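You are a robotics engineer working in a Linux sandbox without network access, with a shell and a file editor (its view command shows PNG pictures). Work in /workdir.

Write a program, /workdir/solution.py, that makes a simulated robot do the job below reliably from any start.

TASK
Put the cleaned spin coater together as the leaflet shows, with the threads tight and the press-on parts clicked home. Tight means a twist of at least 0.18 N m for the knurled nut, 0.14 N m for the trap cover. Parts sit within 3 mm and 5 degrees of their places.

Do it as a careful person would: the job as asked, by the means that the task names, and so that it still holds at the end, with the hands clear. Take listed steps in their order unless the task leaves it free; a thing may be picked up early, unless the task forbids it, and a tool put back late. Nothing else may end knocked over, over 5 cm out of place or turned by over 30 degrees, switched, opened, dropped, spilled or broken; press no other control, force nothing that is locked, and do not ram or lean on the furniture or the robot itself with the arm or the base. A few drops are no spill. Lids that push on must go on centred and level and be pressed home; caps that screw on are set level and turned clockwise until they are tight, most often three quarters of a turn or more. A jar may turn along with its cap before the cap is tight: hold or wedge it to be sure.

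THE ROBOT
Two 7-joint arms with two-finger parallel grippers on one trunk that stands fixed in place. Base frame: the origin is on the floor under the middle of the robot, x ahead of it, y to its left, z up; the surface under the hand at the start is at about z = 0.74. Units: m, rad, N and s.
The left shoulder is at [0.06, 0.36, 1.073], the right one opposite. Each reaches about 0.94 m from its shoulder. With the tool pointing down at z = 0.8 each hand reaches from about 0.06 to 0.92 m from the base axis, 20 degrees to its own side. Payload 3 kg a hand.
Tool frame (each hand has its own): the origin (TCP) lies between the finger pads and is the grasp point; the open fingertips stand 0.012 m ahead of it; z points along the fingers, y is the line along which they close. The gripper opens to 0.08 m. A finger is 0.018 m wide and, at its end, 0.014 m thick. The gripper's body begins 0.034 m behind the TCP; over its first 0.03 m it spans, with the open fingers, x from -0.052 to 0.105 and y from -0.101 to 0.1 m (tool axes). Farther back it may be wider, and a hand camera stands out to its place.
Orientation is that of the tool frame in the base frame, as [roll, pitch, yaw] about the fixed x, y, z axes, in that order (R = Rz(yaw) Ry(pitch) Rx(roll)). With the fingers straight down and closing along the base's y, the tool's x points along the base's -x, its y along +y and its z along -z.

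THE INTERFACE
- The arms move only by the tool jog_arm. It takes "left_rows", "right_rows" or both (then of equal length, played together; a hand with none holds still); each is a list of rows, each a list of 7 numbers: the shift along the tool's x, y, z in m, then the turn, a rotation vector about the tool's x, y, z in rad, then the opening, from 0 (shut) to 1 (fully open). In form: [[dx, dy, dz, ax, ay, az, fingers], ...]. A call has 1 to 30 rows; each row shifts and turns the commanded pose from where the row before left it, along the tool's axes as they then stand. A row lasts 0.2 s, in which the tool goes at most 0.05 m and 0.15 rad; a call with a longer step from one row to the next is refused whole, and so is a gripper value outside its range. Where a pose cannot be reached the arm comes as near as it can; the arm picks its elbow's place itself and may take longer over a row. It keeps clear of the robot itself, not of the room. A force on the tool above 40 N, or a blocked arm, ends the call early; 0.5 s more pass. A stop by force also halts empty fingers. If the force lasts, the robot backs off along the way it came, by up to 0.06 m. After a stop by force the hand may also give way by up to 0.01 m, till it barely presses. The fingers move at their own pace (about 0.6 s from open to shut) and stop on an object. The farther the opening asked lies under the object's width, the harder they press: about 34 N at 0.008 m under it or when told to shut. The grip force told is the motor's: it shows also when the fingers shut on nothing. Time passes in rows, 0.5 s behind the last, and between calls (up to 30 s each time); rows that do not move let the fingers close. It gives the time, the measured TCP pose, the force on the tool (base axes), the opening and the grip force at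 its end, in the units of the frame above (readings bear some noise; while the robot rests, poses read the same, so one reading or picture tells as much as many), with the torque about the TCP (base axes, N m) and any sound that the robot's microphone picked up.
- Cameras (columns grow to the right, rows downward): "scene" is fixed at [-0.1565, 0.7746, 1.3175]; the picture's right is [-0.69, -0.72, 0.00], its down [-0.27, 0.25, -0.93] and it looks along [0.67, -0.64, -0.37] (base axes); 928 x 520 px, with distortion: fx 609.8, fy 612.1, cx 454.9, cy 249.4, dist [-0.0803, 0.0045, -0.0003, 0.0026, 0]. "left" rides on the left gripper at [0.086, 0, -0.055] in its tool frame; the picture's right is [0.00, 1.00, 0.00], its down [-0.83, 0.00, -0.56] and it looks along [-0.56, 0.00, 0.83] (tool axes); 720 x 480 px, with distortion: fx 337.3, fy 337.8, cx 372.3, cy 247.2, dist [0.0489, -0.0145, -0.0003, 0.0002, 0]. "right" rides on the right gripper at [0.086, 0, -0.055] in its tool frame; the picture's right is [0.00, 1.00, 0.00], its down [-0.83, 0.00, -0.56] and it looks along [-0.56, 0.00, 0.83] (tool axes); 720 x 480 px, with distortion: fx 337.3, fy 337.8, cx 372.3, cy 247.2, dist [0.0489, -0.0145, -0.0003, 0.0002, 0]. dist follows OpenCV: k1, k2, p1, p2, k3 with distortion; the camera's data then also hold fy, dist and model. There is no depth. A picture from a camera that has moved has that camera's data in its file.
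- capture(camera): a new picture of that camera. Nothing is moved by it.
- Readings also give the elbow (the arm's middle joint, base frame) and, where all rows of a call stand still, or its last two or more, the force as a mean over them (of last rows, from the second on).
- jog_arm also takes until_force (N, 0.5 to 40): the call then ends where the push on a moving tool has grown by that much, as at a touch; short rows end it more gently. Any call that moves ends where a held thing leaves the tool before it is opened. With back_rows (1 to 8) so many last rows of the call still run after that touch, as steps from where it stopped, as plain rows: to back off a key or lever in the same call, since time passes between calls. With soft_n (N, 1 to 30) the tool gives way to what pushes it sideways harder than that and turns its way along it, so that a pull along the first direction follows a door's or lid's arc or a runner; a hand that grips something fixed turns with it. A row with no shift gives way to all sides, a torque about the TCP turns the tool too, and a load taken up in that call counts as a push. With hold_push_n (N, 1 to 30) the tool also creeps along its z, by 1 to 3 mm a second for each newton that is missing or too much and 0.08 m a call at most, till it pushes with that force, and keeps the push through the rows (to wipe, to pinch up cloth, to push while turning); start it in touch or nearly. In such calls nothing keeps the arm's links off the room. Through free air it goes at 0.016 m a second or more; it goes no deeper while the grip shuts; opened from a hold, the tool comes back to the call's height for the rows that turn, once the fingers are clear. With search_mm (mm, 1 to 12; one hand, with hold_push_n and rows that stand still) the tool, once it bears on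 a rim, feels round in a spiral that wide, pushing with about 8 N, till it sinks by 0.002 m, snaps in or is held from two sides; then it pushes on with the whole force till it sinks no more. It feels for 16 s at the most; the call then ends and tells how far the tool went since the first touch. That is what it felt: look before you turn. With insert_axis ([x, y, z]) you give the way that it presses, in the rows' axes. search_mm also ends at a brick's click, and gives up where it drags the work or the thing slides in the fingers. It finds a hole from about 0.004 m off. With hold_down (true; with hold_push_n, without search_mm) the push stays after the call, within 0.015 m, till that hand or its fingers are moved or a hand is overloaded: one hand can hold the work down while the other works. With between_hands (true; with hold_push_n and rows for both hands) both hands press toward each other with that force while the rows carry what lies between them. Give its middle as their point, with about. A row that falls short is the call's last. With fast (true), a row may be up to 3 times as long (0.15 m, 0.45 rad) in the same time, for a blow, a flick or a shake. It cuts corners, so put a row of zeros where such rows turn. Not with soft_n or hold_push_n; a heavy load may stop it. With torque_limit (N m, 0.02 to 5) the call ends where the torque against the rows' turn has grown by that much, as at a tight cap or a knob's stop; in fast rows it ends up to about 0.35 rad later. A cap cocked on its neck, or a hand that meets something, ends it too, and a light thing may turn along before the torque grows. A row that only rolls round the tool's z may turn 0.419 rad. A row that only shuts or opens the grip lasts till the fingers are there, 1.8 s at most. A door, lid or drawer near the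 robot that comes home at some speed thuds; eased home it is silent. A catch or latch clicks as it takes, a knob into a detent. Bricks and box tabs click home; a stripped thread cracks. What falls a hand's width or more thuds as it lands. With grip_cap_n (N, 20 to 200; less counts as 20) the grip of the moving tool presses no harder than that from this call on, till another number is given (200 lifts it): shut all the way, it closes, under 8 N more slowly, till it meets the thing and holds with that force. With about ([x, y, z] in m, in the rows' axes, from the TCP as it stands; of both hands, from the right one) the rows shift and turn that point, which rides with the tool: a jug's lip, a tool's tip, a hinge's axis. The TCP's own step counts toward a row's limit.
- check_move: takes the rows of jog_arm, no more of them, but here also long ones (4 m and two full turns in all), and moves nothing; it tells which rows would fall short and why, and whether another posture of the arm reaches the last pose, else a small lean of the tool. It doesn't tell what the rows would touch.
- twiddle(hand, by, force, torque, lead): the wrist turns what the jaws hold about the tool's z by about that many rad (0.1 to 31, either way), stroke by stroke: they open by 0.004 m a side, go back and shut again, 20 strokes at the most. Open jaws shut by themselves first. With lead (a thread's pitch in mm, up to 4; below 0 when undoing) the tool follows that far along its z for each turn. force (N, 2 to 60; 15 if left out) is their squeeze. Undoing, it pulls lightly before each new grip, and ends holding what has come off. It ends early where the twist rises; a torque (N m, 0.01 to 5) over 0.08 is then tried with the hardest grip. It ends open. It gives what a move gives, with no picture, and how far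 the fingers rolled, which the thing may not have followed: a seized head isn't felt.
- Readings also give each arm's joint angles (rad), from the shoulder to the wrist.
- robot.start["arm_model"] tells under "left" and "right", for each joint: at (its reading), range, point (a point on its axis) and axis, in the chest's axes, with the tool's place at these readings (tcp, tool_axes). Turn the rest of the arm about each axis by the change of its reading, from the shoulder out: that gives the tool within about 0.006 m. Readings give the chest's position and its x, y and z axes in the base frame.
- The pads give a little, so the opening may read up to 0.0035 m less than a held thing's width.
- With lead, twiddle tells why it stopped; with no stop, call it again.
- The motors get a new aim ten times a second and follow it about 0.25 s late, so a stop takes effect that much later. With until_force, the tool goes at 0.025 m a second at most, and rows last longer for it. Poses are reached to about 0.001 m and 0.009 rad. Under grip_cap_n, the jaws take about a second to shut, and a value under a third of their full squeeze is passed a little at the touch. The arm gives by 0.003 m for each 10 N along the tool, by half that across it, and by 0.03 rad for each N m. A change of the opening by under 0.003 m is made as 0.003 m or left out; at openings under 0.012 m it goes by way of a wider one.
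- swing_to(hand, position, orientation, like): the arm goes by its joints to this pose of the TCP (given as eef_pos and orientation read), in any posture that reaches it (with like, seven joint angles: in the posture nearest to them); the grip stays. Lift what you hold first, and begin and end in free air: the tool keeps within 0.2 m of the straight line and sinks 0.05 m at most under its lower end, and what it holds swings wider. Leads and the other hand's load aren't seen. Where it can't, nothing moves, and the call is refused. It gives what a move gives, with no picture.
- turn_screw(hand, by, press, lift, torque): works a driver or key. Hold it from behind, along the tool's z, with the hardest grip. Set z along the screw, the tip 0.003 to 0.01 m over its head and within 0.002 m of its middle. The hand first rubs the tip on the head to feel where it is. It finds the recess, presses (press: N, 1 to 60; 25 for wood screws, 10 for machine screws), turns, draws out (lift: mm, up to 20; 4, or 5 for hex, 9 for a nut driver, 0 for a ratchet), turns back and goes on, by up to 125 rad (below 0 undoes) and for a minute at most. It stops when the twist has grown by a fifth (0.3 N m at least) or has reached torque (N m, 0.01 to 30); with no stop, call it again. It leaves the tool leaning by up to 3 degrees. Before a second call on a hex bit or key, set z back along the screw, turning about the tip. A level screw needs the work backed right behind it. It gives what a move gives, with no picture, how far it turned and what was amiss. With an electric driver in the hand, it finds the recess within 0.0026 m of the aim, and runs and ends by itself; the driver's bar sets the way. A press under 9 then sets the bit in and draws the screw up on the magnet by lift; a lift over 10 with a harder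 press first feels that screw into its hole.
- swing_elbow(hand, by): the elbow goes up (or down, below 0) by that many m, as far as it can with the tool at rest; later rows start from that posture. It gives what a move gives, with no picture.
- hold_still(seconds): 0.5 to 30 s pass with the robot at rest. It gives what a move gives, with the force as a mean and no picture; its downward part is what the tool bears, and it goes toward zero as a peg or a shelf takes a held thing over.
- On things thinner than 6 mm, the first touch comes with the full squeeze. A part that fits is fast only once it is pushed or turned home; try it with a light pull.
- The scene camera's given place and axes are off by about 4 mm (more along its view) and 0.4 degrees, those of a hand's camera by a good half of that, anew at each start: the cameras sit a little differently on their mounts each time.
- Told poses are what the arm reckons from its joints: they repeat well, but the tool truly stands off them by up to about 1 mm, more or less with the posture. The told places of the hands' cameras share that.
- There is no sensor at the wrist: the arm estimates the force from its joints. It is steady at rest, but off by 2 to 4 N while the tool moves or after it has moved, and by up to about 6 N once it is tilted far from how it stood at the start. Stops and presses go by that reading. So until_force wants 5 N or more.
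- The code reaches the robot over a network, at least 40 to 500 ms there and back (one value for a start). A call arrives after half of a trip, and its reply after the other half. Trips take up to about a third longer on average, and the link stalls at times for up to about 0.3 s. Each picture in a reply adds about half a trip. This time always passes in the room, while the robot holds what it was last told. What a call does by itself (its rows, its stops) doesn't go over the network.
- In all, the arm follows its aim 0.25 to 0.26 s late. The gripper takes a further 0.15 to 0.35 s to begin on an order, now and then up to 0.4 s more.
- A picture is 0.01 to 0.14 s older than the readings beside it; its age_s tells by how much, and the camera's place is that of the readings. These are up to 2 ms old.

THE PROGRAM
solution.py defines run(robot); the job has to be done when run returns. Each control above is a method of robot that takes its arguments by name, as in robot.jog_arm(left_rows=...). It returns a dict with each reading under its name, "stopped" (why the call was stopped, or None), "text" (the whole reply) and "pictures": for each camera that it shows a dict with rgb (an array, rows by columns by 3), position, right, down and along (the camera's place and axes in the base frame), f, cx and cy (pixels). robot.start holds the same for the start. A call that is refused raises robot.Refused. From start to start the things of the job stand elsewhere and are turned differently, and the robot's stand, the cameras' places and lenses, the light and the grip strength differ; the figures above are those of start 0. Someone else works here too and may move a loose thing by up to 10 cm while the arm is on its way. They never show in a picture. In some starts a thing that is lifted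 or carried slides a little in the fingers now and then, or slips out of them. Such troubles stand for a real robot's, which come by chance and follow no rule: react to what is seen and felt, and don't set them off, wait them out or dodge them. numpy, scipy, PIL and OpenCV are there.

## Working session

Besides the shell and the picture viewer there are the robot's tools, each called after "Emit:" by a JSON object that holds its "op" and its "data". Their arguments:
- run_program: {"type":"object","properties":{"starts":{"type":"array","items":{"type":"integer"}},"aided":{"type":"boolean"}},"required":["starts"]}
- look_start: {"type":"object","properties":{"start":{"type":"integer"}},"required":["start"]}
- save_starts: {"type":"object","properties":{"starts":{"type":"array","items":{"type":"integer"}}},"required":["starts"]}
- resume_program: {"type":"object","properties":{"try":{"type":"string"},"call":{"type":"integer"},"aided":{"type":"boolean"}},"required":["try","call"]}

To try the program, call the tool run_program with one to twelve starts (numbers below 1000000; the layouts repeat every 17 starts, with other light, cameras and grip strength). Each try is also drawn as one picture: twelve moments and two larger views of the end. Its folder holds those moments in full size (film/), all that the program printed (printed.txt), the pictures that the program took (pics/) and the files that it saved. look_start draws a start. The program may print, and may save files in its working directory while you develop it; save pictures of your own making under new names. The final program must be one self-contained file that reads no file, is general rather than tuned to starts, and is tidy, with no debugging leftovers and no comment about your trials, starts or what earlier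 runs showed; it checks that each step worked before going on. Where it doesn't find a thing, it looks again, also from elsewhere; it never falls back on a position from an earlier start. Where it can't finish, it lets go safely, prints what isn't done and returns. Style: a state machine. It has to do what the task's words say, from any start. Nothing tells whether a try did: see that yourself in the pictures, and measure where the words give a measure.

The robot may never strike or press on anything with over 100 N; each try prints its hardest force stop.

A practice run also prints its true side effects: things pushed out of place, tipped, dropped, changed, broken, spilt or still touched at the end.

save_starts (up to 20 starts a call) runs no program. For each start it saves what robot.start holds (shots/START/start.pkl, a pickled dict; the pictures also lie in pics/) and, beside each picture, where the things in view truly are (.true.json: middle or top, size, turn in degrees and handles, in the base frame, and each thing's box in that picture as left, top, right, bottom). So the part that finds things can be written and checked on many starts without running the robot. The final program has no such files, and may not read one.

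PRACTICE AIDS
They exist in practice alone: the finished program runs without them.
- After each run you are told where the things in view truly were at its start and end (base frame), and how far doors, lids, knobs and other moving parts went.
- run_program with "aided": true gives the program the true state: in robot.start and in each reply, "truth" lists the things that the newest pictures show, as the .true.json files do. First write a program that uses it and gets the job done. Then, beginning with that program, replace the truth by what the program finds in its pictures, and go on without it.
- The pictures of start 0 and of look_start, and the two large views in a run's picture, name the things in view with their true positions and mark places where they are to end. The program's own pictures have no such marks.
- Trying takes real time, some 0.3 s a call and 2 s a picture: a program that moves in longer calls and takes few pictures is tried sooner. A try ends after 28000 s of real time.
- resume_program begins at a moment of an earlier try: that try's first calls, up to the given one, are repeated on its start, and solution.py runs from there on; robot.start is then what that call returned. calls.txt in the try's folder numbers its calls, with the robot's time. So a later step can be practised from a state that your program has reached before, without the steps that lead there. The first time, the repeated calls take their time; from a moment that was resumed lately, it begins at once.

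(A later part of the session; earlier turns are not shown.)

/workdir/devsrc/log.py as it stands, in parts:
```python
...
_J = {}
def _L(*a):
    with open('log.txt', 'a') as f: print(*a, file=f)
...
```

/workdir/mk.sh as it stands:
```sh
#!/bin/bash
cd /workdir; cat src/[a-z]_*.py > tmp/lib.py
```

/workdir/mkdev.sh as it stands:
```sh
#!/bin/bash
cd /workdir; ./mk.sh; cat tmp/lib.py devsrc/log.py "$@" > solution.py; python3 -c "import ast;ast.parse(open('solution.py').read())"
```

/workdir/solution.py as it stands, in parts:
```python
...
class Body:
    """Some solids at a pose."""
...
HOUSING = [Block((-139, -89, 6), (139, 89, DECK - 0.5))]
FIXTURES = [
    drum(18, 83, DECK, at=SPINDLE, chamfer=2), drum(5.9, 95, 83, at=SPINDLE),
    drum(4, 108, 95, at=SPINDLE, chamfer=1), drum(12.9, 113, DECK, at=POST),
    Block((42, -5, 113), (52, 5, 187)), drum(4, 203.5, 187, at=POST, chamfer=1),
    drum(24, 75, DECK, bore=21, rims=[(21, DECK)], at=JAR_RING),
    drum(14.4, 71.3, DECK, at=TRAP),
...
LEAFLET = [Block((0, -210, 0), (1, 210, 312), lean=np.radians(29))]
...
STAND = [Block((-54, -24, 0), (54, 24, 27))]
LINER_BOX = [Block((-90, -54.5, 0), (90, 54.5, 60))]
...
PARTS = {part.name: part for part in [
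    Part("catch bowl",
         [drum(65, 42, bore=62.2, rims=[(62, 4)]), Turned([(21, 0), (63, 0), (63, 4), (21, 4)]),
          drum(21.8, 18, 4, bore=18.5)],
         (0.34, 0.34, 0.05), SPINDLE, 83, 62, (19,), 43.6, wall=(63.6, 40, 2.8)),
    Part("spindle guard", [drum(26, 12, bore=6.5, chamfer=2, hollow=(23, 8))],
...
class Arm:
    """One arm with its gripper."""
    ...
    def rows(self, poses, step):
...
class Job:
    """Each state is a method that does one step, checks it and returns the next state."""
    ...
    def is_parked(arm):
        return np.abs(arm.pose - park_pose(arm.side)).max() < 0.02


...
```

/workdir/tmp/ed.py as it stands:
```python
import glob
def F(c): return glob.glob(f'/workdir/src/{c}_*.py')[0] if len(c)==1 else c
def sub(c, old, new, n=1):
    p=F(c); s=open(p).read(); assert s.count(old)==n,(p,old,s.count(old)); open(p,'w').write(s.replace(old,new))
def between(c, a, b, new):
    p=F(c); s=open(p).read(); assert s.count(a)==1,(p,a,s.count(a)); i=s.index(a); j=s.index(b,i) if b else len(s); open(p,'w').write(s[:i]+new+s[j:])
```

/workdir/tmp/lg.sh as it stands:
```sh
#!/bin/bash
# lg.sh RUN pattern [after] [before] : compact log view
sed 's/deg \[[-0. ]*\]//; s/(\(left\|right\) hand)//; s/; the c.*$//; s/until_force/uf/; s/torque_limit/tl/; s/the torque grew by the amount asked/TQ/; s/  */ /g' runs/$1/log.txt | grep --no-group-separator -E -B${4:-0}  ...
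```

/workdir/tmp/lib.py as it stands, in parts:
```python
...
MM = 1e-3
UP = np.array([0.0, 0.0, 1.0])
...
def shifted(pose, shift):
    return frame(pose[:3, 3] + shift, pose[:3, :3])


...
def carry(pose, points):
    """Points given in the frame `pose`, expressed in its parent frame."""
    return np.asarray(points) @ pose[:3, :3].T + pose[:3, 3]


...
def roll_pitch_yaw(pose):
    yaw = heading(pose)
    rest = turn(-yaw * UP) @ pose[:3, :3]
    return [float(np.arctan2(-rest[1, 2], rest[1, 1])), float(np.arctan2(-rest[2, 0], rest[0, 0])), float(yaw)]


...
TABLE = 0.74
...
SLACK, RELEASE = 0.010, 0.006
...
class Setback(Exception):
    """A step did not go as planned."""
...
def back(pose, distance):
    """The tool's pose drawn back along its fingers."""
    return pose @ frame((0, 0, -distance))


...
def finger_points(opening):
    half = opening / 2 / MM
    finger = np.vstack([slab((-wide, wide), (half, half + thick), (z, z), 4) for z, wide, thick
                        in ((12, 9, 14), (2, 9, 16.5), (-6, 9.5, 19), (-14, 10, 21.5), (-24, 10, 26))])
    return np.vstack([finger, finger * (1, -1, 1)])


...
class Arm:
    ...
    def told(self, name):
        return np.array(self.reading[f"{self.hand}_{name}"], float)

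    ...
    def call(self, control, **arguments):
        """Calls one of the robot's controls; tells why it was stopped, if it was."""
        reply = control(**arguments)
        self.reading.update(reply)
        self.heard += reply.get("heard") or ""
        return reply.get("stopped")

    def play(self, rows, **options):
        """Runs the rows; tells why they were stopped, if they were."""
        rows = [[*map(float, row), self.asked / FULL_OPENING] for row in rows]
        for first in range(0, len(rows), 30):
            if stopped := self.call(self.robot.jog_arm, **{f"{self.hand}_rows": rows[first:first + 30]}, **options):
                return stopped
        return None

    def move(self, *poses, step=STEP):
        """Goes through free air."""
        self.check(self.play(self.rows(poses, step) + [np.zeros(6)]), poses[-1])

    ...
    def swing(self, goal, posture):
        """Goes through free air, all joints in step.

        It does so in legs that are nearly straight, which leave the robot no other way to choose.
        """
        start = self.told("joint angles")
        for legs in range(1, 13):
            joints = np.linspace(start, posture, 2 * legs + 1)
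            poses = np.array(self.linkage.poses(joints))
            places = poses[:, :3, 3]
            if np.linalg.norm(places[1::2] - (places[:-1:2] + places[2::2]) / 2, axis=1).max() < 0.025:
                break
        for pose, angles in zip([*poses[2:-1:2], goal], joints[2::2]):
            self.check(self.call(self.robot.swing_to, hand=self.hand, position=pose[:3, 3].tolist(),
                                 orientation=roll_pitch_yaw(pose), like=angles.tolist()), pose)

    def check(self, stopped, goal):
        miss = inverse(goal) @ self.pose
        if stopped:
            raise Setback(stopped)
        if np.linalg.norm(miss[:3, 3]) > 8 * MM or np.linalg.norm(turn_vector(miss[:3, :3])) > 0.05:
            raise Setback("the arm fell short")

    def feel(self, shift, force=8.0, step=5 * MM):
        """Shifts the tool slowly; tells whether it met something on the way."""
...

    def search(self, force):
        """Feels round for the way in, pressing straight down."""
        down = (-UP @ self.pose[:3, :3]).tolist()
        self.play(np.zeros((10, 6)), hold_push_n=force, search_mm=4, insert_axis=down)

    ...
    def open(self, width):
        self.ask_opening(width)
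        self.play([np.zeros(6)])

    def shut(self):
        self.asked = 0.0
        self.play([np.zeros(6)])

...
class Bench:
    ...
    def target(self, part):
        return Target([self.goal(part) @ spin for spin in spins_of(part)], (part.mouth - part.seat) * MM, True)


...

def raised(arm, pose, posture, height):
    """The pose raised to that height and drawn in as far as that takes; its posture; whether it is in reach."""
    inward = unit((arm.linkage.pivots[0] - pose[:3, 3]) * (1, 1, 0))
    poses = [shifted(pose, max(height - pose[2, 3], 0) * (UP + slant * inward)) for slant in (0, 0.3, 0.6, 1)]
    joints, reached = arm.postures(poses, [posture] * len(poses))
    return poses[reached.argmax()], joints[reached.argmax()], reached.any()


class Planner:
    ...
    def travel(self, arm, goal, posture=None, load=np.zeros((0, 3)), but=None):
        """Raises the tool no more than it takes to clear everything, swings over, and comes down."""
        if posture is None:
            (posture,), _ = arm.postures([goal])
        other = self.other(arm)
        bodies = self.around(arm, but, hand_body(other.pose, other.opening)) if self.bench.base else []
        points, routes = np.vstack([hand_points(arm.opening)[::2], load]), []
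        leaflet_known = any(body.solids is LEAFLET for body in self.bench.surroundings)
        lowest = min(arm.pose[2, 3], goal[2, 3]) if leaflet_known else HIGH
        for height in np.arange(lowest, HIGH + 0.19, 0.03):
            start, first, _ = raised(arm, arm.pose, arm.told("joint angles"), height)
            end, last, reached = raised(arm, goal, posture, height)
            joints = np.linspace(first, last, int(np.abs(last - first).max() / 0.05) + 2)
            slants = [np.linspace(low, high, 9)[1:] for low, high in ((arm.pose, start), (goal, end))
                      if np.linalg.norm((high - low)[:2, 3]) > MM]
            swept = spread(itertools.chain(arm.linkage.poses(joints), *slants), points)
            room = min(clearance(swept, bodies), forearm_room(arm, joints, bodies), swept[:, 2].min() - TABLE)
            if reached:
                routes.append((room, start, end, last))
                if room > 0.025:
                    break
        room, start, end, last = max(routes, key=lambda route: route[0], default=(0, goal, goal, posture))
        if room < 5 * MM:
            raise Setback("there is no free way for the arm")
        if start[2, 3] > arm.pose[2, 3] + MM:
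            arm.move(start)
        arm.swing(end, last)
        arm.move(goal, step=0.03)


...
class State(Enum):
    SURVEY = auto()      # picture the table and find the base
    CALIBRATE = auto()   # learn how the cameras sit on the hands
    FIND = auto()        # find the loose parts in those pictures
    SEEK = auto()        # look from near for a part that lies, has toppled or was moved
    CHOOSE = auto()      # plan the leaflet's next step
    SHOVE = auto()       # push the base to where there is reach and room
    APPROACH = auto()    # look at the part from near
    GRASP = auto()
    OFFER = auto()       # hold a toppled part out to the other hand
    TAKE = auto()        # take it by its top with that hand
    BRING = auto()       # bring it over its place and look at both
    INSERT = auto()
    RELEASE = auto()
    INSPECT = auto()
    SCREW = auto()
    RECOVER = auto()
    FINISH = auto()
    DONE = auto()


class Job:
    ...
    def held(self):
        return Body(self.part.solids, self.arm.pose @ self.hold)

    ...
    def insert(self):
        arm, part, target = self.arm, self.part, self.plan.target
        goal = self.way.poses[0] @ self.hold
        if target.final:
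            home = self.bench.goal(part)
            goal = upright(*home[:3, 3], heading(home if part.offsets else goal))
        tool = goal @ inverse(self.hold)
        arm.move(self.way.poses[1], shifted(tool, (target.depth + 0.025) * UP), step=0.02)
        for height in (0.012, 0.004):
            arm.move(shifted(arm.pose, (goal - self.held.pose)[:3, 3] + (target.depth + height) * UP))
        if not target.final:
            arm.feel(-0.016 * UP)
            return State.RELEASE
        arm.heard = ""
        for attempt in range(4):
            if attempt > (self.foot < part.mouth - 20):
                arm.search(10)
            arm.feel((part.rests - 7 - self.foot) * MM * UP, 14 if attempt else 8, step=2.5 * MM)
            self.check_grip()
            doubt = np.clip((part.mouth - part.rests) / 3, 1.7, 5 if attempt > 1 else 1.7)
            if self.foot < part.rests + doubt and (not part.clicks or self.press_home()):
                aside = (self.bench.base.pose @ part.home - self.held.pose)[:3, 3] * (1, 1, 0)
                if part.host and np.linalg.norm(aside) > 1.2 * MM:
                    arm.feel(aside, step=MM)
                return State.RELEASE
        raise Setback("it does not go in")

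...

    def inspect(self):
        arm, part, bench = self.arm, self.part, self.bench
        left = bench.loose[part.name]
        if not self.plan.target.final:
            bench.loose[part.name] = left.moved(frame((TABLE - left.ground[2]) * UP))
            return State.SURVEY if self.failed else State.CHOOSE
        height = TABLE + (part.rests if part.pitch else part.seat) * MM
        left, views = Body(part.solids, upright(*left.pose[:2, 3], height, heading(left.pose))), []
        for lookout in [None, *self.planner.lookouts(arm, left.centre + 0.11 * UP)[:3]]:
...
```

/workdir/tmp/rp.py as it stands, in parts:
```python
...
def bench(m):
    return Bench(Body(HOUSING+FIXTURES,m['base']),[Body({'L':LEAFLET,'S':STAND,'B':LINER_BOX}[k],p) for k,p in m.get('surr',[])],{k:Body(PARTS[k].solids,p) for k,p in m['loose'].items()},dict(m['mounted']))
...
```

```bash
cd /workdir/tmp && cat > e81.py <<'E'
from ed import *
sub('d','''    def search(self, force):''','''    def press(self, force, depth):
        """Pushes straight down, ever harder, till a click is heard or the tool has sunk by `depth`.

        It gives way to what pushes it sideways, which would jam a part.
        """
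        idle, start, asked = self.told("ft_force"), self.pose, np.zeros(3)
        while "snap" not in self.heard and asked[2] > -0.035 and (start - self.pose)[2, 3] < depth:
            load = self.told("ft_force") - idle
            if load[2] > force:
                break
            step = 0.15 * MM * (load * (1, 1, 0) - np.clip(force + 3 - load[2], 10, 28) * UP)
            asked += step
            if self.play([(*step @ start[:3, :3], 0, 0, 0)]):
                return
        self.play([(*((self.pose - start)[:3, 3] - asked) @ start[:3, :3], 0, 0, 0)])

    def search(self, force):''')
between('d','        start = self.told("joint angles")\n        for legs','    def check(self','''        start = self.told("joint angles")
        for legs in range(int(np.abs(posture - start).max() / 2) + 1, 13):
            joints = np.linspace(start, posture, 2 * legs + 1)
            poses = np.array(self.linkage.poses(joints))
            places = poses[:, :3, 3]
            if np.linalg.norm(places[1::2] - (places[:-1:2] + places[2::2]) / 2, axis=1).max() < 0.025:
                break
        for middle, pose, angles in zip(poses[1::2], [*poses[2:-1:2], goal], joints[2::2]):
            try:
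                self.check(self.call(self.robot.swing_to, hand=self.hand, position=pose[:3, 3].tolist(),
                                     orientation=roll_pitch_yaw(pose), like=angles.tolist()), pose)
            except self.robot.Refused:
                self.move(middle, pose)

''')
between('h','            if self.foot < part.rests + doubt','    def inspect(self','''            if self.foot < part.rests + doubt:
                if part.clicks:
                    arm.press(28, (part.rests - part.seat + 2) * MM)
                aside = (self.bench.base.pose @ part.home - self.held.pose)[:3, 3] * (1, 1, 0)
                if part.host and np.linalg.norm(aside) > 1.2 * MM:
                    arm.feel(aside, step=MM)
                return State.RELEASE
        raise Setback("it does not go in")

    def release(self):
        arm, part = self.arm, self.part
        self.bench.loose[part.name] = self.held
        self.hold = None
        arm.open(self.plan.width + RELEASE)
        arm.move(back(arm.pose, 0.045), step=0.02)
        return State.PRESS if self.plan.target.final and part.clicks and "snap" not in arm.heard else State.INSPECT

    def press(self):
        arm, part = self.arm, self.part
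        top = np.r_[self.bench.loose[part.name].pose[:2, 3], TABLE + part.rests * MM + part.height]
        fingers = carry(arm.pose, finger_points(0))
        tips = fingers[fingers[:, 2] < fingers[:, 2].min() + 1.5 * MM].mean(0)
        away, shift = arm.pose, top + 0.01 * UP - tips
        raised, above = shifted(away, max(shift[2], 0) * UP), shifted(away, shift)
        arm.shut()
        arm.move(raised, above, step=0.02)
        arm.feel(-0.02 * UP)
        arm.press(33, 0.01)
        arm.move(above, raised, away, step=0.02)
        arm.open(self.plan.width + RELEASE)
        if "snap" not in arm.heard:
            raise Setback("it does not click home")
        return State.INSPECT

''')
sub('h','''    RELEASE = auto()
''','''    RELEASE = auto()
    PRESS = auto()       # press it home with the fingertips if it has not clicked in the grip
''')
sub('g','def raised(arm, pose, posture, height):','def lifted(arm, pose, posture, height):')
sub('g','= raised(arm,','= lifted(arm,',2)
E
python e81.py && cd .. && cat devsrc/x1.py | head -40; grep -n "^ *30[0-4]\b" runs/023_start91/calls.txt | cut -c1-150; python - <<'E'
import pickle
s=pickle.load(open('/workdir/shots/0/start.pkl','rb')); print(s.keys())
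E
```

```text
def _boot(robot):
    j = Job(robot); st = State.SURVEY
    while st is not State.CHOOSE: st = getattr(j, st.name.lower())()
    _J['state'] = 'survey'
    return j
def _drag(j):
    b, pl = j.bench, j.planner; arm = j.take_turn(j.arms[1])
    bodies, hand = pl.around(arm), hand_points(.046); best = None
    for lean in (0, 8, -8, 15, -15, 25):
        tools = [b.base.pose @ frame(np.array([*SPINDLE, 0]) * MM) @ s @ frame((0, 0, (79.5 + tip_drop(lean)) * MM), tool_axes(0, np.radians(lean))) for s in SPINS]
        ways = [(t, shifted(t, (-.1, .02, 0)), back(t, STANDOFF)) for t in tools]
        w = best_way(arm, ways, lambda way: hand_room(hand, way[0], [back(way[0], .02), back(way[0], .04), way[2]], bodies), [x for x in bodies if x is not b.base])
        if w and forearm_room(arm, w.posture, bodies) > .005 and (not best or w.merit - abs(lean) * 1e-4 > best[0]): best = (w.merit - abs(lean) * 1e-4, w, lean)
    _, w, lean = best; _L('drag', lean, w.room, w.posture, np.degrees(lean_and_yaw(w.poses[0][:3, :3])[1]))
    arm.ask_opening(.046); pl.travel(arm, w.poses[-1], w.posture); j.refit_base([arm.look()])
    arm.move(back(w.poses[0], .03), step=.02); arm.feel((w.poses[0] - arm.pose)[:3, 3]); arm.shut(); _L('op', arm.opening, arm.told('ft_force'))
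    for k in range(6):
        p0 = arm.pose; r = arm.play(arm.rows([shifted(arm.pose, (-.02, .004, 0))], .005), until_force=35)
        _L(k, (arm.pose - p0)[:3, 3] * 1e3, arm.told('ft_force'), arm.told('torque') * 10, arm.opening * 1e3)
        if r: break
        b.base = b.base.moved(frame((arm.pose - p0)[:3, 3] * (1, 1, 0)))
    arm.open(.046); arm.move(back(arm.pose, .05), step=.02); v = arm.look()
    m, s = settle([v], [b.base], [], freedom(2, 2, .5, yaw=2), freedom(6, 6, yaw=8), frame(carry(b.base.pose, np.array([*SPINDLE, 0]) * MM))); b.base = b.base.moved(m)
    _L(b.base.pose[:3, 3] * 1e3, np.degrees(heading(b.base.pose)), s)
    j.park(arm)
def _hands(j):
    L, R = j.arms; pl = j.planner; H = np.array([.45, 0, 1.12])
    def ax(z, x): z = np.array(z, float); x = np.array(x, float); return np.transpose([x, np.cross(z, x), z])
    for tag, al, ar, gap0 in (('opposite crossed', ax((0, -1, 0), (0, 0, 1)), ax((0, 1, 0), (1, 0, 0)), .02), ('right angle', ax((0, -1, 0), (0, 0, 1)) , ax((1, 0, 0), (0, -1, 0)), .03)):
        poses = frame(H + (0, gap0 / 2, 0), al), frame(H - (0, gap0 / 2, 0), ar)
        if tag == 'right angle':
            rot = turn((0, 0, np.pi / 4)); poses = frame(H + rot @ (0, gap0, 0), rot @ al), frame(H, rot @ ar)
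        for a, p in zip(j.arms, poses):
            (q,), (ok,) = a.postures([back(p, .07)]); _L(tag, a.hand, ok, q)
            a.ask_opening(.03)
            try: a.swing(back(p, .07), q)
            except Setback as e: _L('swing', e)
        for d in (.04, .02, .01, 0):
            for a, p in zip(j.arms, poses):
300:300 572.6 s swing_to
301:301 574.4 s swing_to
302:302 576.6 s jog_arm
303:303 577.0 s capture
304:304 579.0 s jog_arm
dict_keys(['stopped', 'text', 'clock', 'left_eef_pos', 'left_orientation', 'left_ft_force', 'left_torque', 'left_opening', 'left_gripper_force', 'left_joint angles', 'left_elbow', 'right_eef_pos', 'right_orientation', 'right_ft_force', 'right_torque', 'right_opening', 'right_gripper_force', 'right_joint angles', 'right_elbow', 'chest position', 'chest axes', 'pictures', 'arm_model'])
```

```bash
cd /workdir && cat > tmp/res.py <<'E'
# res.py RUN 'regex of state line' [nth] [steps] [extra dev files...] -> builds solution.py that resumes there; prints the call
import sys,re,pickle,base64,subprocess
run,pat=sys.argv[1:3]; nth=int(sys.argv[3]); steps=int(sys.argv[4])
line=[l for l in open(f'runs/{run}/log.txt') if re.match(pat,l)][nth]
call,pic=map(int,re.search(r'call=(\d+) pic=(\d+)',line).groups())
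M=pickle.load(open(f'runs/{run}/meta.pkl','rb')); m=M[min(pic,len(M)-1)]
st=pickle.load(open('shots/0/start.pkl','rb'))
S=dict(m=m,mounts={x['hand']:x['mount'] for x in M[:pic+1]},state=line.split()[0],steps=steps,start={k:st[k] for k in('arm_model','chest position','chest axes')})
m['truth']=None
open('tmp/res_dev.py','w').write('''
import base64 as _b64
def run(robot):
    S = _pickle.loads(_b64.b64decode(%r)); m = S['m']
    for k, v in S['start'].items(): robot.start.setdefault(k, v)
    j = Job(robot); b = j.bench; j.calibrated = True; j.surveys = 1
    b.base = Body(HOUSING + FIXTURES, m['base']); b.surroundings = [Body({'L': LEAFLET, 'S': STAND, 'B': LINER_BOX}[k], p) for k, p in m['surr']]
    b.loose = {k: Body(PARTS[k].solids, p) for k, p in m['loose'].items()}; b.mounted = dict(m['mounted'])
    j.steps = [p for p in j.steps if p.name not in b.mounted][:S['steps']]; j.part = j.steps[0]
    for a in j.arms:
        a.mount = S['mounts'][a.hand]; a.asked = a.opening
        if not j.is_parked(a): j.arm = a
    j.run(State[S['state']])
'''%base64.b64encode(pickle.dumps(S)))
subprocess.run(['./mkdev.sh','tmp/res_dev.py',*sys.argv[5:]]); print(line)
E
cat >> devsrc/log.py <<'E'
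_pr = Arm.press
def _prs(self, force, depth):
    pl = self.play
    def play(rows, **o):
        r = pl(rows, **o); _L('      press', np.array(rows[0][:3]) * 1e3, 'z %.1f' % (self.pose[2, 3] * 1e3), 'F', self.told('ft_force'), self.heard); return r
    self.play = play
    try: _pr(self, force, depth)
    finally: del self.play
Arm.press = _prs
E
python tmp/res.py 023_start91 'CHOOSE lid' -1 1
```

```text
CHOOSE lid t=539 call=283 pic=63
```

Emit:
{"op": "resume_program", "data": {"try": "023_start91", "call": 283}}

```text
start 91: the program ran to its end; ended at 610 s after 42 calls; force stops 0; side effects: none; picture: runs/024_start91/film.png
truly, at the start (base frame, m): coater base middle [0.584, 0.164, 0.842], turned 28.0 degrees; catch bowl middle [0.642, 0.439, 0.761], turned -147.0 degrees; spindle guard middle [0.748, -0.065, 0.746], turned 17.0 degrees; fragment adapter middle [0.849, 0.185, 0.745], turned -82.0 degrees; splash ring middle [0.916, 0.396, 0.759], turned -113.0 degrees; coater lid middle [0.522, 0.625, 0.753], turned 111.0 degrees; post sleeve middle [0.806, -0.352, 0.769], turned 108.0 degrees; dispense arm middle [0.748, 0.6, 0.748], turned 156.0 degrees; syringe filter middle [0.63, -0.021, 0.762], turned 124.0 degrees; bronze element middle [0.785, 0.056, 0.752], turned 4.0 degrees; waste jar middle [0.857, 0.082, 0.765], turned -17.0 degrees; medium chuck middle [0.694, -0.327, 0.751], turned 83.0 degrees; small chuck middle [0.645, -0.165, 0.751], turned -175.0 degrees; large chuck middle [0.409, -0.023, 0.751], turned -92.0 degrees; knurled nut middle [0.566, -0.046, 0.748], turned -14.0 degrees; resist syringe middle [0.636, -0.254, 0.751], turned 143.0 degrees
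truly, at the end (base frame, m): coater base middle [0.584, 0.164, 0.842], turned 28.0 degrees; catch bowl middle [0.533, 0.137, 0.824], turned 150.0 degrees; splash ring middle [0.533, 0.137, 0.857], turned -15.0 degrees; coater lid middle [0.533, 0.137, 0.884], turned 64.0 degrees; post sleeve middle [0.806, -0.352, 0.769], turned 108.0 degrees; dispense arm middle [0.748, 0.6, 0.748], turned 156.0 degrees; syringe filter middle [0.63, -0.021, 0.762], turned 124.0 degrees; bronze element middle [0.785, 0.056, 0.752], turned 4.0 degrees; waste jar middle [0.857, 0.082, 0.765], turned -17.0 degrees; medium chuck middle [0.694, -0.327, 0.751], turned 83.0 degrees; small chuck middle [0.645, -0.165, 0.751], turned -175.0 degrees; knurled nut middle [0.566, -0.046, 0.748], turned -14.0 degrees; resist syringe middle [0.636, -0.254, 0.751], turned 143.0 degrees; syringe head middle [0.703, -0.157, 0.751], turned -17.0 degrees; trap cover middle [0.774, -0.149, 0.761], turned 30.0 degrees; vent cap middle [0.535, -0.194, 0.749], turned 66.0 degrees
The spin coater is put together.
```

```bash
cd /workdir && ls runs | tail -3 && tmp/lg.sh 024_start91 . | cut -c1-130 | tail -42
```

```text
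023_start96
023_start99
024_start91
CHOOSE speed knob t=540 call=0 pic=0
 plan right tilt -25 room 7.0 speed knob final True q [-0. 0.8 0.2 1.6 0.2 0.3 -0.6] cpu 1
APPROACH speed knob t=540 call=0 pic=0
 fit refit d [-0.2 0.1 0. ] sup 0.76 n 93
GRASP speed knob t=558 call=9 pic=1
 play {'uf': 8.0} 7 F [ 1.2 1.9 -1.2] Mz -0.11 op 33.1 
 fit refit d [-0.9 -0.4 0.7] sup 0.70 n 185
 fit refit d [0.2 0.3 0. ] sup 0.66 n 51
 hold [ 8.4 0.2 16.2] op 23.0 gf 35.0
BRING speed knob t=567 call=15 pic=3
 fit has_slid d [-0. 0.2 -0.2] sup 0.71 n 51
 fit has_slid d [ 0. 0.1 -0.2] sup 0.71 n 51
 fit has_slid d [ 0. 0.1 -0.3] deg [0. 1.1 0. ] sup 0.75 n 51
 fit refit_base d [-0.3 0.5 -0.2] deg [0. 0. 0.1] sup 0.66 n 1063
 room 7.0 q [ 0.5 1.2 0.2 0.7 0.3 1.1 -1.2] planned [ 0.6 1.2 0.1 0.7 0.3 1.1 -1.2]
INSERT speed knob t=574 call=20 pic=4
 play {'uf': 8} 9 foot 75.4 off [ 0.3 -0.7] F [0.8 0. 0.2] Mz -0.03 op 23.0 row 5 : TOUCH; the 
 play {'hold_push_n': 10, 'search_mm': 4} 10 foot 67.1 off [ 0.6 -0.8] F [0.5 0.2 1.3] Mz -0.04 op 23.0 row 10 : it sank and bears
 play {'uf': 14} 4 foot 67.1 off [ 0.8 -0.9] F [0.8 0. 0.9] Mz -0.04 op 23.0 row 4 : TOUCH; the 
 press [1.8 0. 3.8] z 825.1 F [-3.5 -2.5 8.5] 
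 press [1.7 0.7 3.1] z 825.0 F [-2.4 -1.3 11.8] 
 press [1.4 0.5 2.7] z 825.0 F [-4.9 -2.8 16.6] 
 press [1.2 0.9 1.9] z 824.9 F [-3. -1.4 19.1] 
 press [0.9 0.6 1.7] z 824.8 F [-5.1 -2.6 22.3] 
 play {} 1 foot 66.0 off [ 0.6 -1.1] F [-1.9 -0.4 22.5] Mz -0.05 op 23.0 snap 
 press [0.9 0.9 1.2] z 824.1 F [-1.9 -0.4 22.5] snap
 press [ -7.2 -3.2 -13.6] z 824.1 F [-0.3 -0.2 0.4] snap
RELEASE speed knob t=594 call=33 pic=4
INSPECT speed knob t=597 call=35 pic=4
 fit refit_base d [-0. 0.1 -0. ] sup 0.68 n 753
 fit refit d [-0.9 2.1 0. ] sup 0.74 n 92
 mounted speed knob [0.3 0.9 0. ] 
CHOOSE t=597 call=36 pic=5
FINISH t=597 call=36 pic=5
```

```bash
cd /workdir && for s in 99 96 85 87 88 90 91 92; do echo "== $s gf $(grep -o 'gf [0-9.]*' runs/023_start$s/log.txt | head -1)"; awk '/^[A-Z]/{if(p)print p,o; p=($1=="SCREW")?$3:""; o=""} p&&/torque_limit/{match($0,/limit.: [0-9.]+/); l=substr($0,RSTART+8,4); match($0,/Mz [-0-9.]+/); mz=substr($0,RSTART+3,RLENGTH-3); st=($0~/torque grew/)?"!":""; if($NF<4||st)o=o" ["$NF" "l+0" "mz st"]"}' runs/023_start$s/log.txt; done
```

```text
== 99 gf gf 24.7
cover  [3.3 0.4 -0.02] [2.0 0.4 0.15] [0.2 0.4 -0.15!] [-0.4 0.4 -0.13!]
nut  [2.0 0.4 -0.05] [0.2 0.4 -0.15] [-0.7 0.4 -0.40!] [-1.2 0.4 -0.15!]
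== 96 gf gf 29.9
cover  [3.3 0.4 0.03] [2.0 0.4 0.10] [0.2 0.4 -0.10!] [-0.2 0.4 -0.13!]
nut  [2.0 0.4 0.01] [0.2 0.4 0.15] [-0.7 0.4 -0.04!] [-0.7 0.4 0.04!]
== 85 gf gf 31.2
cover  [3.2 0.4 0.02] [2.0 0.4 0.06] [0.2 0.4 -0.03!] [-0.0 0.4 -0.20!]
nut  [2.0 0.4 -0.16] [0.2 0.4 0.23] [-0.7 0.4 -0.18!] [-0.9 0.4 -0.23!]
== 87 gf gf 33.4
cover  [3.2 0.4 -0.02] [2.0 0.4 0.21] [0.2 0.4 0.04!] [-0.0 0.4 -0.15!]
nut  [2.0 0.4 0.23] [0.2 0.4 -0.18!] [-0.6 0.4 -0.08!]
== 88 gf gf 39.0
cover  [3.9 0.4 -0.05] [3.1 0.4 -0.10] [2.3 0.4 -0.05] [1.5 0.4 -0.16] [0.7 0.4 0.40] [-0.0 0.4 -0.21!] [-0.1 0.4 -0.22!]
nut  [2.0 0.4 -0.04] [0.2 0.4 0.00!] [-0.5 0.4 -0.18!]
== 90 gf gf 43.1
cover  [12.2 0.4 -0.08!] [2.5 0.4 -0.04] [0.7 0.4 -0.19!] [-0.1 0.4 -0.38!]
nut  [2.0 0.4 -0.14] [0.2 0.4 -0.23!] [-0.6 0.4 -0.13!]
== 91 gf gf 35.1
cover  [18.8 0.4 -0.05!] [2.7 0.4 -0.11] [0.9 0.4 -0.14!] [-0.1 0.4 -0.13!]
nut  [2.0 0.4 0.13] [0.2 0.4 -0.18!] [-0.6 0.4 -0.37!]
== 92 gf gf 34.8
cover  [3.3 0.4 0.02] [2.0 0.4 0.17] [0.2 0.4 -0.19!] [0.0 0.4 -0.11!]
nut  [2.0 0.4 -0.04] [0.2 0.4 -0.14!] [-0.2 0.4 -0.06!]
```

```bash
cd /workdir && cat > tmp/slips.py <<'E'
import sys,re,glob,pickle,numpy as np
for r in sorted(sum((glob.glob('runs/0%s*/log.txt'%a) for a in sys.argv[1:]),[])):
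    L=open(r).read().split('\n'); M=pickle.load(open(r.replace('log.txt','meta.pkl'),'rb')); pic=0
    for i,l in enumerate(L):
        if m:=re.search(r'pic=(\d+)',l): pic=int(m.group(1))
        if '!!NOTE' in l and ('held thing' in l or 'slipped' in l):
            name=re.match(r'\s*!!NOTE (.*?) (grasp|bring|offer|take|insert|recover)',l); st=name.group(2); name=name.group(1)
            before=M[pic-1]['loose'].get(name)
            k=next((j for j in range(i,len(L)) if L[j].startswith('APPROACH '+name)),None)
            if k:
                p2=int(re.search(r'pic=(\d+)',L[k]).group(1)); after=M[p2]['loose'][name]
                s='moved %3.0f tilt %3.0f'%(np.linalg.norm((after-before)[:2,3])*1e3,np.degrees(np.arccos(np.clip(after[2,2],-1,1))))
            else: s='not refound'
            print(r.split('/')[1][1:],name.split()[-1]+name[0]*('chuck' in name),st,re.search(r'row \d+|$',l).group(0),s)
E
python tmp/slips.py 22 23
```

```text
22_start36 bowl grasp row 5 moved   1 tilt   0
22_start36 chuckl bring  moved 130 tilt   0
22_start36 head bring row 3 not refound
22_start39 syringe bring  moved 110 tilt  90
22_start78 adapter grasp row 4 moved  20 tilt   0
22_start80 chuckl bring row 5 moved   2 tilt   0
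22_start80 chucks bring  moved 245 tilt  90
22_start80 chucks bring row 5 not refound
22_start83 chuckl grasp row 5 moved   2 tilt   0
22_start83 syringe offer  moved 175 tilt  90
23_start85 bowl bring row 4 moved   1 tilt   0
23_start85 cover bring  moved  73 tilt  90
23_start87 bowl grasp row 4 moved   2 tilt   0
23_start87 element grasp row 5 moved  20 tilt  90
23_start87 nut bring  moved 102 tilt 180
23_start88 lid grasp row 4 moved   2 tilt   0
23_start88 lid grasp row 4 moved  19 tilt   0
23_start88 chuckm grasp row 5 moved   4 tilt  66
23_start88 nut grasp row 4 moved  39 tilt 180
23_start92 bowl bring row 4 moved  12 tilt   0
23_start92 knob bring  moved 208 tilt  90
```

```bash
cd /workdir && cat > devsrc/x3.py <<'E'

# practice harness: lets go of some parts on the way (to rehearse the recovery), presses only with the fingertips, skips screwing
MOST_SETBACKS = 4
_swx = Arm.swing
def _sx(self, goal, posture):
    j = _J['j']
    if _J['state'] == 'bring' and j.hold is not None and j.part.name in _J['drop']:
        _J['drop'].remove(j.part.name); rng = _J['rng']
        q = self.told('joint angles'); d = np.linalg.norm((goal - self.pose)[:3, 3]); f = min(rng.uniform(.06, .3) / d, .95)
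        rows = self.rows(self.linkage.poses(np.linspace(q, q + f * (posture - q), 4)[1:]), .045)
        if len(rows) > 4: self.play(rows[:-4])
        self.asked = min(self.opening + .02, .08); self.play(rows[-4:]); self.play([np.zeros(6)])
        _L('    DROP', j.part.name, self.pose[:3, 3] * 1e3, 'foot %.0f' % j.foot)
        self.move(shifted(self.pose, .03 * UP)); self.shut(); raise Setback('practice drop')
    _swx(self, goal, posture)
Arm.swing = _sx
_prx = Arm.press
Arm.press = lambda self, force, depth: _prx(self, force, depth) if _J['state'] == 'press' or not _J['thumb'] else None
def _scr(self):
    self.steps.pop(0); return State.CHOOSE
Job.screw = _scr
_fin = Job.finish
def _fi(self):
    _fin(self)
    if not self.steps: return State.DONE
    self.hold = None; gone = {self.steps[0].name}
    if gone & {'post sleeve', 'dispense arm'}: gone |= {'dispense arm', 'knurled nut'}
    for p in self.steps:
        if p.host in gone: gone.add(p.name)
    print('SKIPPED', self.steps[0].name); _L('  !!SKIP', gone); self.steps = [p for p in self.steps if p.name not in gone]
    if self.steps: self.part = self.steps[0]
    return State.CHOOSE if self.steps else State.DONE
Job.finish = _fi
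def run(robot):
    rng = _J['rng'] = np.random.default_rng(int(np.asarray(robot.start['pictures']['left']['rgb']).sum()))
    big = ['catch bowl', 'splash ring', 'lid']
    _J['drop'] = set(rng.choice(big, 2, replace=False)) | set(rng.choice([n for n in PARTS if n not in big], 6, replace=False))
    _J['thumb'] = rng.random() < .6; _L('harness', _J['drop'], _J['thumb'])
    Job(robot).run()
E
./mkdev.sh devsrc/x3.py
```

```text
(no output)
```

Emit:
{"op": "run_program", "data": {"starts": [1,4,8,9,13,16], "aided": true}}

```text
start 1: the program ran to its end; ended at 3611 s after 2157 calls; force stops 0; side effects: none; picture: runs/025_start1/film.png
truly, at the start (base frame, m): coater base middle [0.486, 0.2, 0.842], turned -14.0 degrees; catch bowl middle [0.571, 0.494, 0.761], turned -78.0 degrees; spindle guard middle [0.749, 0.115, 0.746], turned 136.0 degrees; fragment adapter middle [0.366, 0.028, 0.745], turned -94.0 degrees; splash ring middle [0.831, 0.368, 0.759], turned -157.0 degrees; coater lid middle [0.409, 0.714, 0.753], turned -105.0 degrees; post sleeve middle [0.671, -0.288, 0.769], turned -37.0 degrees; dispense arm middle [0.661, 0.673, 0.748], turned -22.0 degrees; syringe filter middle [0.626, -0.149, 0.762], turned -150.0 degrees; bronze element middle [0.559, -0.098, 0.752], turned 106.0 degrees; waste jar middle [0.518, -0.025, 0.765], turned -60.0 degrees; medium chuck middle [0.672, -0.211, 0.751], turned -42.0 degrees; small chuck middle [0.441, -0.14, 0.751], turned -46.0 degrees; large chuck middle [0.599, -0.027, 0.751], turned -85.0 degrees; knurled nut middle [0.729, 0.046, 0.748], turned -106.0 degrees; resist syringe middle [0.335, -0.172, 0.751], turned 81.0 degrees
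truly, at the end (base frame, m): coater base middle [0.486, 0.2, 0.842], turned -14.0 degrees; catch bowl middle [0.429, 0.214, 0.824], turned 68.0 degrees; fragment adapter middle [0.366, 0.028, 0.745], turned -94.0 degrees; splash ring middle [0.43, 0.214, 0.857], turned -63.0 degrees; coater lid middle [0.43, 0.214, 0.884], turned -169.0 degrees; post sleeve middle [0.531, 0.189, 0.882], turned 75.0 degrees; dispense arm middle [0.48, 0.202, 0.918], turned -14.0 degrees; syringe filter middle [0.429, 0.213, 0.923], turned -119.0 degrees; waste jar middle [0.59, 0.163, 0.828], turned 138.0 degrees; medium chuck middle [0.546, 0.25, 0.814], turned -155.0 degrees; small chuck middle [0.517, 0.131, 0.814], turned -76.0 degrees; large chuck middle [0.488, 0.152, 0.817], turned -52.0 degrees; knurled nut middle [0.531, 0.189, 0.942], turned -101.0 degrees; resist syringe middle [0.335, -0.172, 0.751], turned 81.0 degrees; syringe head middle [0.577, -0.226, 0.751], turned -13.0 degrees; trap cover middle [0.606, 0.231, 0.829], turned -6.0 degrees
catch bowl: practice drop
large chuck: practice drop
large chuck: it is not where it was seen
large chuck: it was not found
large chuck: it is not where it was seen
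SKIPPED large chuck
splash ring: something is in the fingers' way
splash ring: practice drop
waste jar: practice drop
vent cap: practice drop
vent cap: the second hand did not get it
vent cap: the second hand did not get it
post sleeve: practice drop
syringe filter: practice drop
syringe filter: the arm fell short
resist syringe: it was not found
resist syringe: it was not found
resist syringe: it was not found
resist syringe: it was not found
SKIPPED resist syringe
The spin coater is put together.

start 4: the program ran to its end; ended at 4057 s after 2275 calls; force stops 0; side effects: none; picture: runs/025_start4/film.png
truly, at the start (base frame, m): coater base middle [0.585, 0.091, 0.842], turned -90.0 degrees; catch bowl middle [0.522, 0.338, 0.761], turned -80.0 degrees; spindle guard middle [0.668, -0.196, 0.746], turned -84.0 degrees; fragment adapter middle [0.76, 0.099, 0.745], turned 75.0 degrees; splash ring middle [0.833, 0.272, 0.759], turned -107.0 degrees; coater lid middle [0.591, 0.567, 0.753], turned -155.0 degrees; post sleeve middle [0.422, 0.015, 0.769], turned 135.0 degrees; dispense arm middle [0.803, 0.457, 0.748], turned 164.0 degrees; syringe filter middle [0.781, -0.136, 0.766], turned -96.0 degrees; bronze element middle [0.723, -0.071, 0.752], turned -19.0 degrees; waste jar middle [0.597, -0.267, 0.765], turned -76.0 degrees; medium chuck middle [0.448, 0.126, 0.751], turned -51.0 degrees; small chuck middle [0.37, -0.199, 0.751], turned 50.0 degrees; large chuck middle [0.554, -0.143, 0.751], turned 88.0 degrees; knurled nut middle [0.638, -0.099, 0.748], turned 111.0 degrees; resist syringe middle [0.558, -0.341, 0.751], turned -31.0 degrees
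truly, at the end (base frame, m): coater base middle [0.585, 0.091, 0.842], turned -90.0 degrees; catch bowl middle [0.586, 0.149, 0.824], turned 33.0 degrees; splash ring middle [0.586, 0.149, 0.857], turned -105.0 degrees; coater lid middle [0.586, 0.148, 0.884], turned 166.0 degrees; post sleeve middle [0.584, 0.043, 0.882], turned 151.0 degrees; dispense arm middle [0.585, 0.096, 0.918], turned -90.0 degrees; syringe filter middle [0.46, 0.351, 0.755], turned 16.0 degrees; bronze element middle [0.669, -0.026, 0.815], turned 28.0 degrees; waste jar middle [0.574, -0.019, 0.828], turned 133.0 degrees; medium chuck middle [0.647, 0.044, 0.814], turned 27.0 degrees; small chuck middle [0.525, 0.044, 0.814], turned -50.0 degrees; knurled nut middle [0.585, 0.044, 0.942], turned 14.0 degrees; resist syringe middle [0.475, 0.302, 0.754], turned -165.0 degrees; syringe head middle [0.488, 0.262, 0.755], turned 23.0 degrees; trap cover middle [0.745, 0.006, 0.761], turned 142.0 degrees; vent cap middle [0.574, -0.019, 0.853], turned 169.0 degrees
catch bowl: practice drop
lid: practice drop
speed knob: practice drop
bronze element: practice drop
bronze element: it was not found
bronze element: it was not found
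bronze element: it was not found
SKIPPED bronze element
vent cap: practice drop
vent cap: the arm fell short
trap cover: something is in the fingers' way
trap cover: something is in the fingers' way
trap cover: something is in the fingers' way
trap cover: something is in the fingers' way
SKIPPED trap cover
medium chuck: practice drop
syringe head: practice drop
syringe head: it does not click home
syringe head: it does not lie between the fingers
syringe head: it does not click home
SKIPPED syringe head
The spin coater is put together.

start 8: the program ran to its end; ended at 3426 s after 1962 calls; force stops 7, the hardest at 45 N; side effects: none; picture: runs/025_start8/film.png
truly, at the start (base frame, m): coater base middle [0.561, 0.037, 0.842], turned -180.0 degrees; catch bowl middle [0.611, 0.234, 0.761], turned -103.0 degrees; spindle guard middle [0.654, -0.213, 0.746], turned 152.0 degrees; fragment adapter middle [0.568, -0.413, 0.745], turned -104.0 degrees; splash ring middle [0.892, 0.186, 0.759], turned 9.0 degrees; coater lid middle [0.558, 0.482, 0.753], turned 107.0 degrees; post sleeve middle [0.756, -0.503, 0.769], turned 87.0 degrees; dispense arm middle [0.824, 0.423, 0.748], turned -3.0 degrees; syringe filter middle [0.759, 0.167, 0.762], turned -22.0 degrees; bronze element middle [0.506, -0.259, 0.752], turned 98.0 degrees; waste jar middle [0.645, -0.537, 0.765], turned -25.0 degrees; medium chuck middle [0.503, -0.152, 0.751], turned -174.0 degrees; small chuck middle [0.54, -0.337, 0.751], turned -135.0 degrees; large chuck middle [0.806, -0.109, 0.751], turned -155.0 degrees; resist syringe middle [0.795, -0.424, 0.751], turned 41.0 degrees; trap cover middle [0.711, -0.096, 0.761], turned 159.0 degrees
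truly, at the end (base frame, m): coater base middle [0.565, -0.014, 0.842], turned -177.0 degrees; catch bowl middle [0.623, -0.01, 0.824], turned -109.0 degrees; splash ring middle [0.622, -0.009, 0.857], turned 71.0 degrees; dispense arm middle [0.571, -0.014, 0.918], turned -177.0 degrees; syringe filter middle [0.724, 0.101, 0.755], turned 86.0 degrees; waste jar middle [0.455, -0.007, 0.828], turned 108.0 degrees; medium chuck middle [0.522, -0.078, 0.814], turned -151.0 degrees; knurled nut middle [0.518, -0.016, 0.942], turned 77.0 degrees; resist syringe middle [0.795, -0.424, 0.751], turned 41.0 degrees; syringe head middle [0.383, -0.215, 0.751], turned -37.0 degrees; trap cover middle [0.458, -0.078, 0.829], turned -168.0 degrees; vent cap middle [0.455, -0.007, 0.853], turned -82.0 degrees; speed knob middle [0.452, 0.046, 0.814], turned 33.0 degrees
large chuck: practice drop
splash ring: practice drop
lid: practice drop
trap cover: practice drop
post sleeve: practice drop
knurled nut: practice drop
syringe filter: practice drop
syringe filter: there is no way to take it
syringe filter: there is no way to take it
syringe filter: there is no way to take it
SKIPPED syringe filter
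The spin coater is put together.

start 9: the program ran to its end; ended at 3719 s after 2036 calls; force stops 6, the hardest at 46 N; side effects: none; picture: runs/025_start9/film.png
truly, at the start (base frame, m): coater base middle [0.578, 0.143, 0.842], turned -87.0 degrees; catch bowl middle [0.555, 0.381, 0.761], turned -90.0 degrees; spindle guard middle [0.377, 0.192, 0.746], turned -5.0 degrees; fragment adapter middle [0.688, -0.367, 0.745], turned -125.0 degrees; splash ring middle [0.781, 0.348, 0.759], turned -104.0 degrees; coater lid middle [0.594, 0.547, 0.753], turned -77.0 degrees; post sleeve middle [0.449, -0.076, 0.769], turned -3.0 degrees; dispense arm middle [0.422, 0.325, 0.748], turned 62.0 degrees; syringe filter middle [0.774, -0.287, 0.762], turned -78.0 degrees; bronze element middle [0.376, -0.32, 0.752], turned 34.0 degrees; waste jar middle [0.531, -0.07, 0.765], turned -52.0 degrees; medium chuck middle [0.425, 0.022, 0.751], turned -135.0 degrees; small chuck middle [0.506, -0.351, 0.751], turned -126.0 degrees; large chuck middle [0.481, -0.173, 0.751], turned 30.0 degrees; knurled nut middle [0.626, -0.189, 0.748], turned -175.0 degrees; resist syringe middle [0.669, -0.209, 0.751], turned 87.0 degrees
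truly, at the end (base frame, m): coater base middle [0.594, 0.144, 0.842], turned -86.0 degrees; catch bowl middle [0.589, 0.201, 0.824], turned -26.0 degrees; spindle guard middle [0.589, 0.201, 0.821], turned 9.0 degrees; fragment adapter middle [0.589, 0.202, 0.857], turned -71.0 degrees; splash ring middle [0.664, 0.319, 0.787], turned 11.0 degrees; coater lid middle [0.594, 0.547, 0.753], turned -77.0 degrees; post sleeve middle [0.597, 0.097, 0.882], turned 20.0 degrees; dispense arm middle [0.593, 0.149, 0.918], turned -86.0 degrees; syringe filter middle [0.589, 0.201, 0.92], turned -13.0 degrees; waste jar middle [0.589, 0.033, 0.828], turned -14.0 degrees; medium chuck middle [0.561, 0.073, 0.814], turned 129.0 degrees; knurled nut middle [0.597, 0.097, 0.942], turned -171.0 degrees; resist syringe middle [0.589, 0.203, 0.971], turned 137.0 degrees; syringe head middle [0.588, 0.204, 1.012], turned -14.0 degrees; trap cover middle [0.659, 0.038, 0.829], turned 107.0 degrees; vent cap middle [0.589, 0.033, 0.853], turned 159.0 degrees
splash ring: practice drop
splash ring: the arm fell short
splash ring: the arm fell short
splash ring: the arm fell short
SKIPPED splash ring
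waste jar: practice drop
vent cap: practice drop
small chuck: practice drop
small chuck: it was not found
small chuck: it was not found
small chuck: it was not found
SKIPPED small chuck
medium chuck: practice drop
medium chuck: it is not where it was seen
medium chuck: there is no way to take it
medium chuck: there is no way to take it
SKIPPED medium chuck
dispense arm: practice drop
resist syringe: practice drop
The spin coater is put together.

start 13: the program ran to its end; ended at 3018 s after 1916 calls; force stops 0; side effects: none; picture: runs/025_start13/film.png
truly, at the start (base frame, m): coater base middle [0.424, -0.096, 0.842], turned -177.0 degrees; catch bowl middle [0.449, 0.126, 0.761], turned -108.0 degrees; spindle guard middle [0.572, -0.464, 0.746], turned 157.0 degrees; fragment adapter middle [0.805, -0.023, 0.745], turned -14.0 degrees; splash ring middle [0.765, 0.14, 0.759], turned -118.0 degrees; coater lid middle [0.421, 0.314, 0.753], turned -30.0 degrees; post sleeve middle [0.583, -0.538, 0.769], turned 85.0 degrees; dispense arm middle [0.667, 0.414, 0.748], turned -65.0 degrees; syringe filter middle [0.73, -0.012, 0.762], turned 66.0 degrees; bronze element middle [0.651, -0.337, 0.752], turned 163.0 degrees; waste jar middle [0.759, -0.545, 0.765], turned 45.0 degrees; medium chuck middle [0.506, -0.341, 0.751], turned 119.0 degrees; small chuck middle [0.466, -0.424, 0.751], turned 173.0 degrees; large chuck middle [0.662, -0.2, 0.751], turned -111.0 degrees; knurled nut middle [0.41, -0.429, 0.748], turned -112.0 degrees; resist syringe middle [0.571, -0.59, 0.751], turned -13.0 degrees
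truly, at the end (base frame, m): coater base middle [0.424, -0.096, 0.842], turned -177.0 degrees; catch bowl middle [0.482, -0.093, 0.824], turned -126.0 degrees; splash ring middle [0.481, -0.092, 0.857], turned -127.0 degrees; coater lid middle [0.48, -0.092, 0.884], turned -68.0 degrees; post sleeve middle [0.376, -0.098, 0.882], turned 111.0 degrees; dispense arm middle [0.43, -0.096, 0.918], turned -177.0 degrees; syringe filter middle [0.482, -0.093, 0.92], turned 90.0 degrees; waste jar middle [0.314, -0.089, 0.828], turned 148.0 degrees; medium chuck middle [0.38, -0.161, 0.814], turned 82.0 degrees; small chuck middle [0.374, -0.039, 0.814], turned -54.0 degrees; knurled nut middle [0.377, -0.098, 0.942], turned -55.0 degrees; resist syringe middle [0.484, -0.093, 0.971], turned 103.0 degrees; syringe head middle [0.485, -0.093, 1.011], turned 24.0 degrees; trap cover middle [0.317, -0.16, 0.829], turned -7.0 degrees; vent cap middle [0.314, -0.089, 0.853], turned 20.0 degrees; speed knob middle [0.311, -0.036, 0.814], turned 113.0 degrees
spindle guard: practice drop
large chuck: practice drop
splash ring: something is in the fingers' way
splash ring: practice drop
lid: practice drop
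  return _methods._mean(a, axis=axis, dtype=dtype,
  ret = um.true_divide(
bronze element: practice drop
medium chuck: practice drop
post sleeve: practice drop
dispense arm: practice drop
syringe head: it does not click home
syringe head: it does not click home
syringe head: it does not lie between the fingers
syringe head: it does not lie between the fingers
SKIPPED syringe head
The spin coater is put together.

start 16: the program ran to its end; ended at 2815 s after 1724 calls; force stops 1, the hardest at 40 N; side effects: none; picture: runs/025_start16/film.png
truly, at the start (base frame, m): coater base middle [0.43, 0.042, 0.842], turned 15.0 degrees; catch bowl middle [0.479, 0.322, 0.761], turned 87.0 degrees; spindle guard middle [0.54, -0.139, 0.746], turned 29.0 degrees; fragment adapter middle [0.667, -0.164, 0.745], turned -100.0 degrees; splash ring middle [0.888, 0.172, 0.759], turned 104.0 degrees; coater lid middle [0.666, 0.438, 0.753], turned -56.0 degrees; post sleeve middle [0.692, -0.437, 0.769], turned 103.0 degrees; dispense arm middle [0.523, 0.486, 0.748], turned -97.0 degrees; syringe filter middle [0.763, 0.129, 0.762], turned -43.0 degrees; bronze element middle [0.438, -0.165, 0.752], turned 58.0 degrees; waste jar middle [0.343, -0.13, 0.765], turned 123.0 degrees; medium chuck middle [0.675, -0.278, 0.751], turned -76.0 degrees; small chuck middle [0.708, 0.024, 0.751], turned 16.0 degrees; large chuck middle [0.567, -0.355, 0.751], turned 4.0 degrees; knurled nut middle [0.408, -0.334, 0.748], turned -57.0 degrees; resist syringe middle [0.748, -0.04, 0.751], turned -40.0 degrees
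truly, at the end (base frame, m): coater base middle [0.43, 0.042, 0.842], turned 15.0 degrees; catch bowl middle [0.373, 0.027, 0.824], turned 15.0 degrees; splash ring middle [0.373, 0.027, 0.857], turned -166.0 degrees; coater lid middle [0.374, 0.027, 0.884], turned -95.0 degrees; post sleeve middle [0.474, 0.054, 0.882], turned 152.0 degrees; dispense arm middle [0.424, 0.04, 0.918], turned 15.0 degrees; syringe filter middle [0.373, 0.027, 0.92], turned 12.0 degrees; waste jar middle [0.54, 0.059, 0.828], turned 148.0 degrees; medium chuck middle [0.458, 0.114, 0.814], turned -23.0 degrees; small chuck middle [0.491, -0.004, 0.814], turned 71.0 degrees; knurled nut middle [0.475, 0.054, 0.942], turned -61.0 degrees; resist syringe middle [0.372, 0.026, 0.971], turned -97.0 degrees; syringe head middle [0.373, 0.027, 1.014], turned 28.0 degrees; trap cover middle [0.52, 0.127, 0.829], turned 112.0 degrees; vent cap middle [0.54, 0.059, 0.853], turned -69.0 degrees; speed knob middle [0.553, 0.007, 0.814], turned 115.0 degrees
catch bowl: practice drop
lid: practice drop
bronze element: practice drop
vent cap: practice drop
small chuck: practice drop
medium chuck: practice drop
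knurled nut: practice drop
syringe head: practice drop
syringe head: it does not click home
syringe head: it is not where it was seen
syringe head: it is not where it was seen
SKIPPED syringe head
The spin coater is put together.
```

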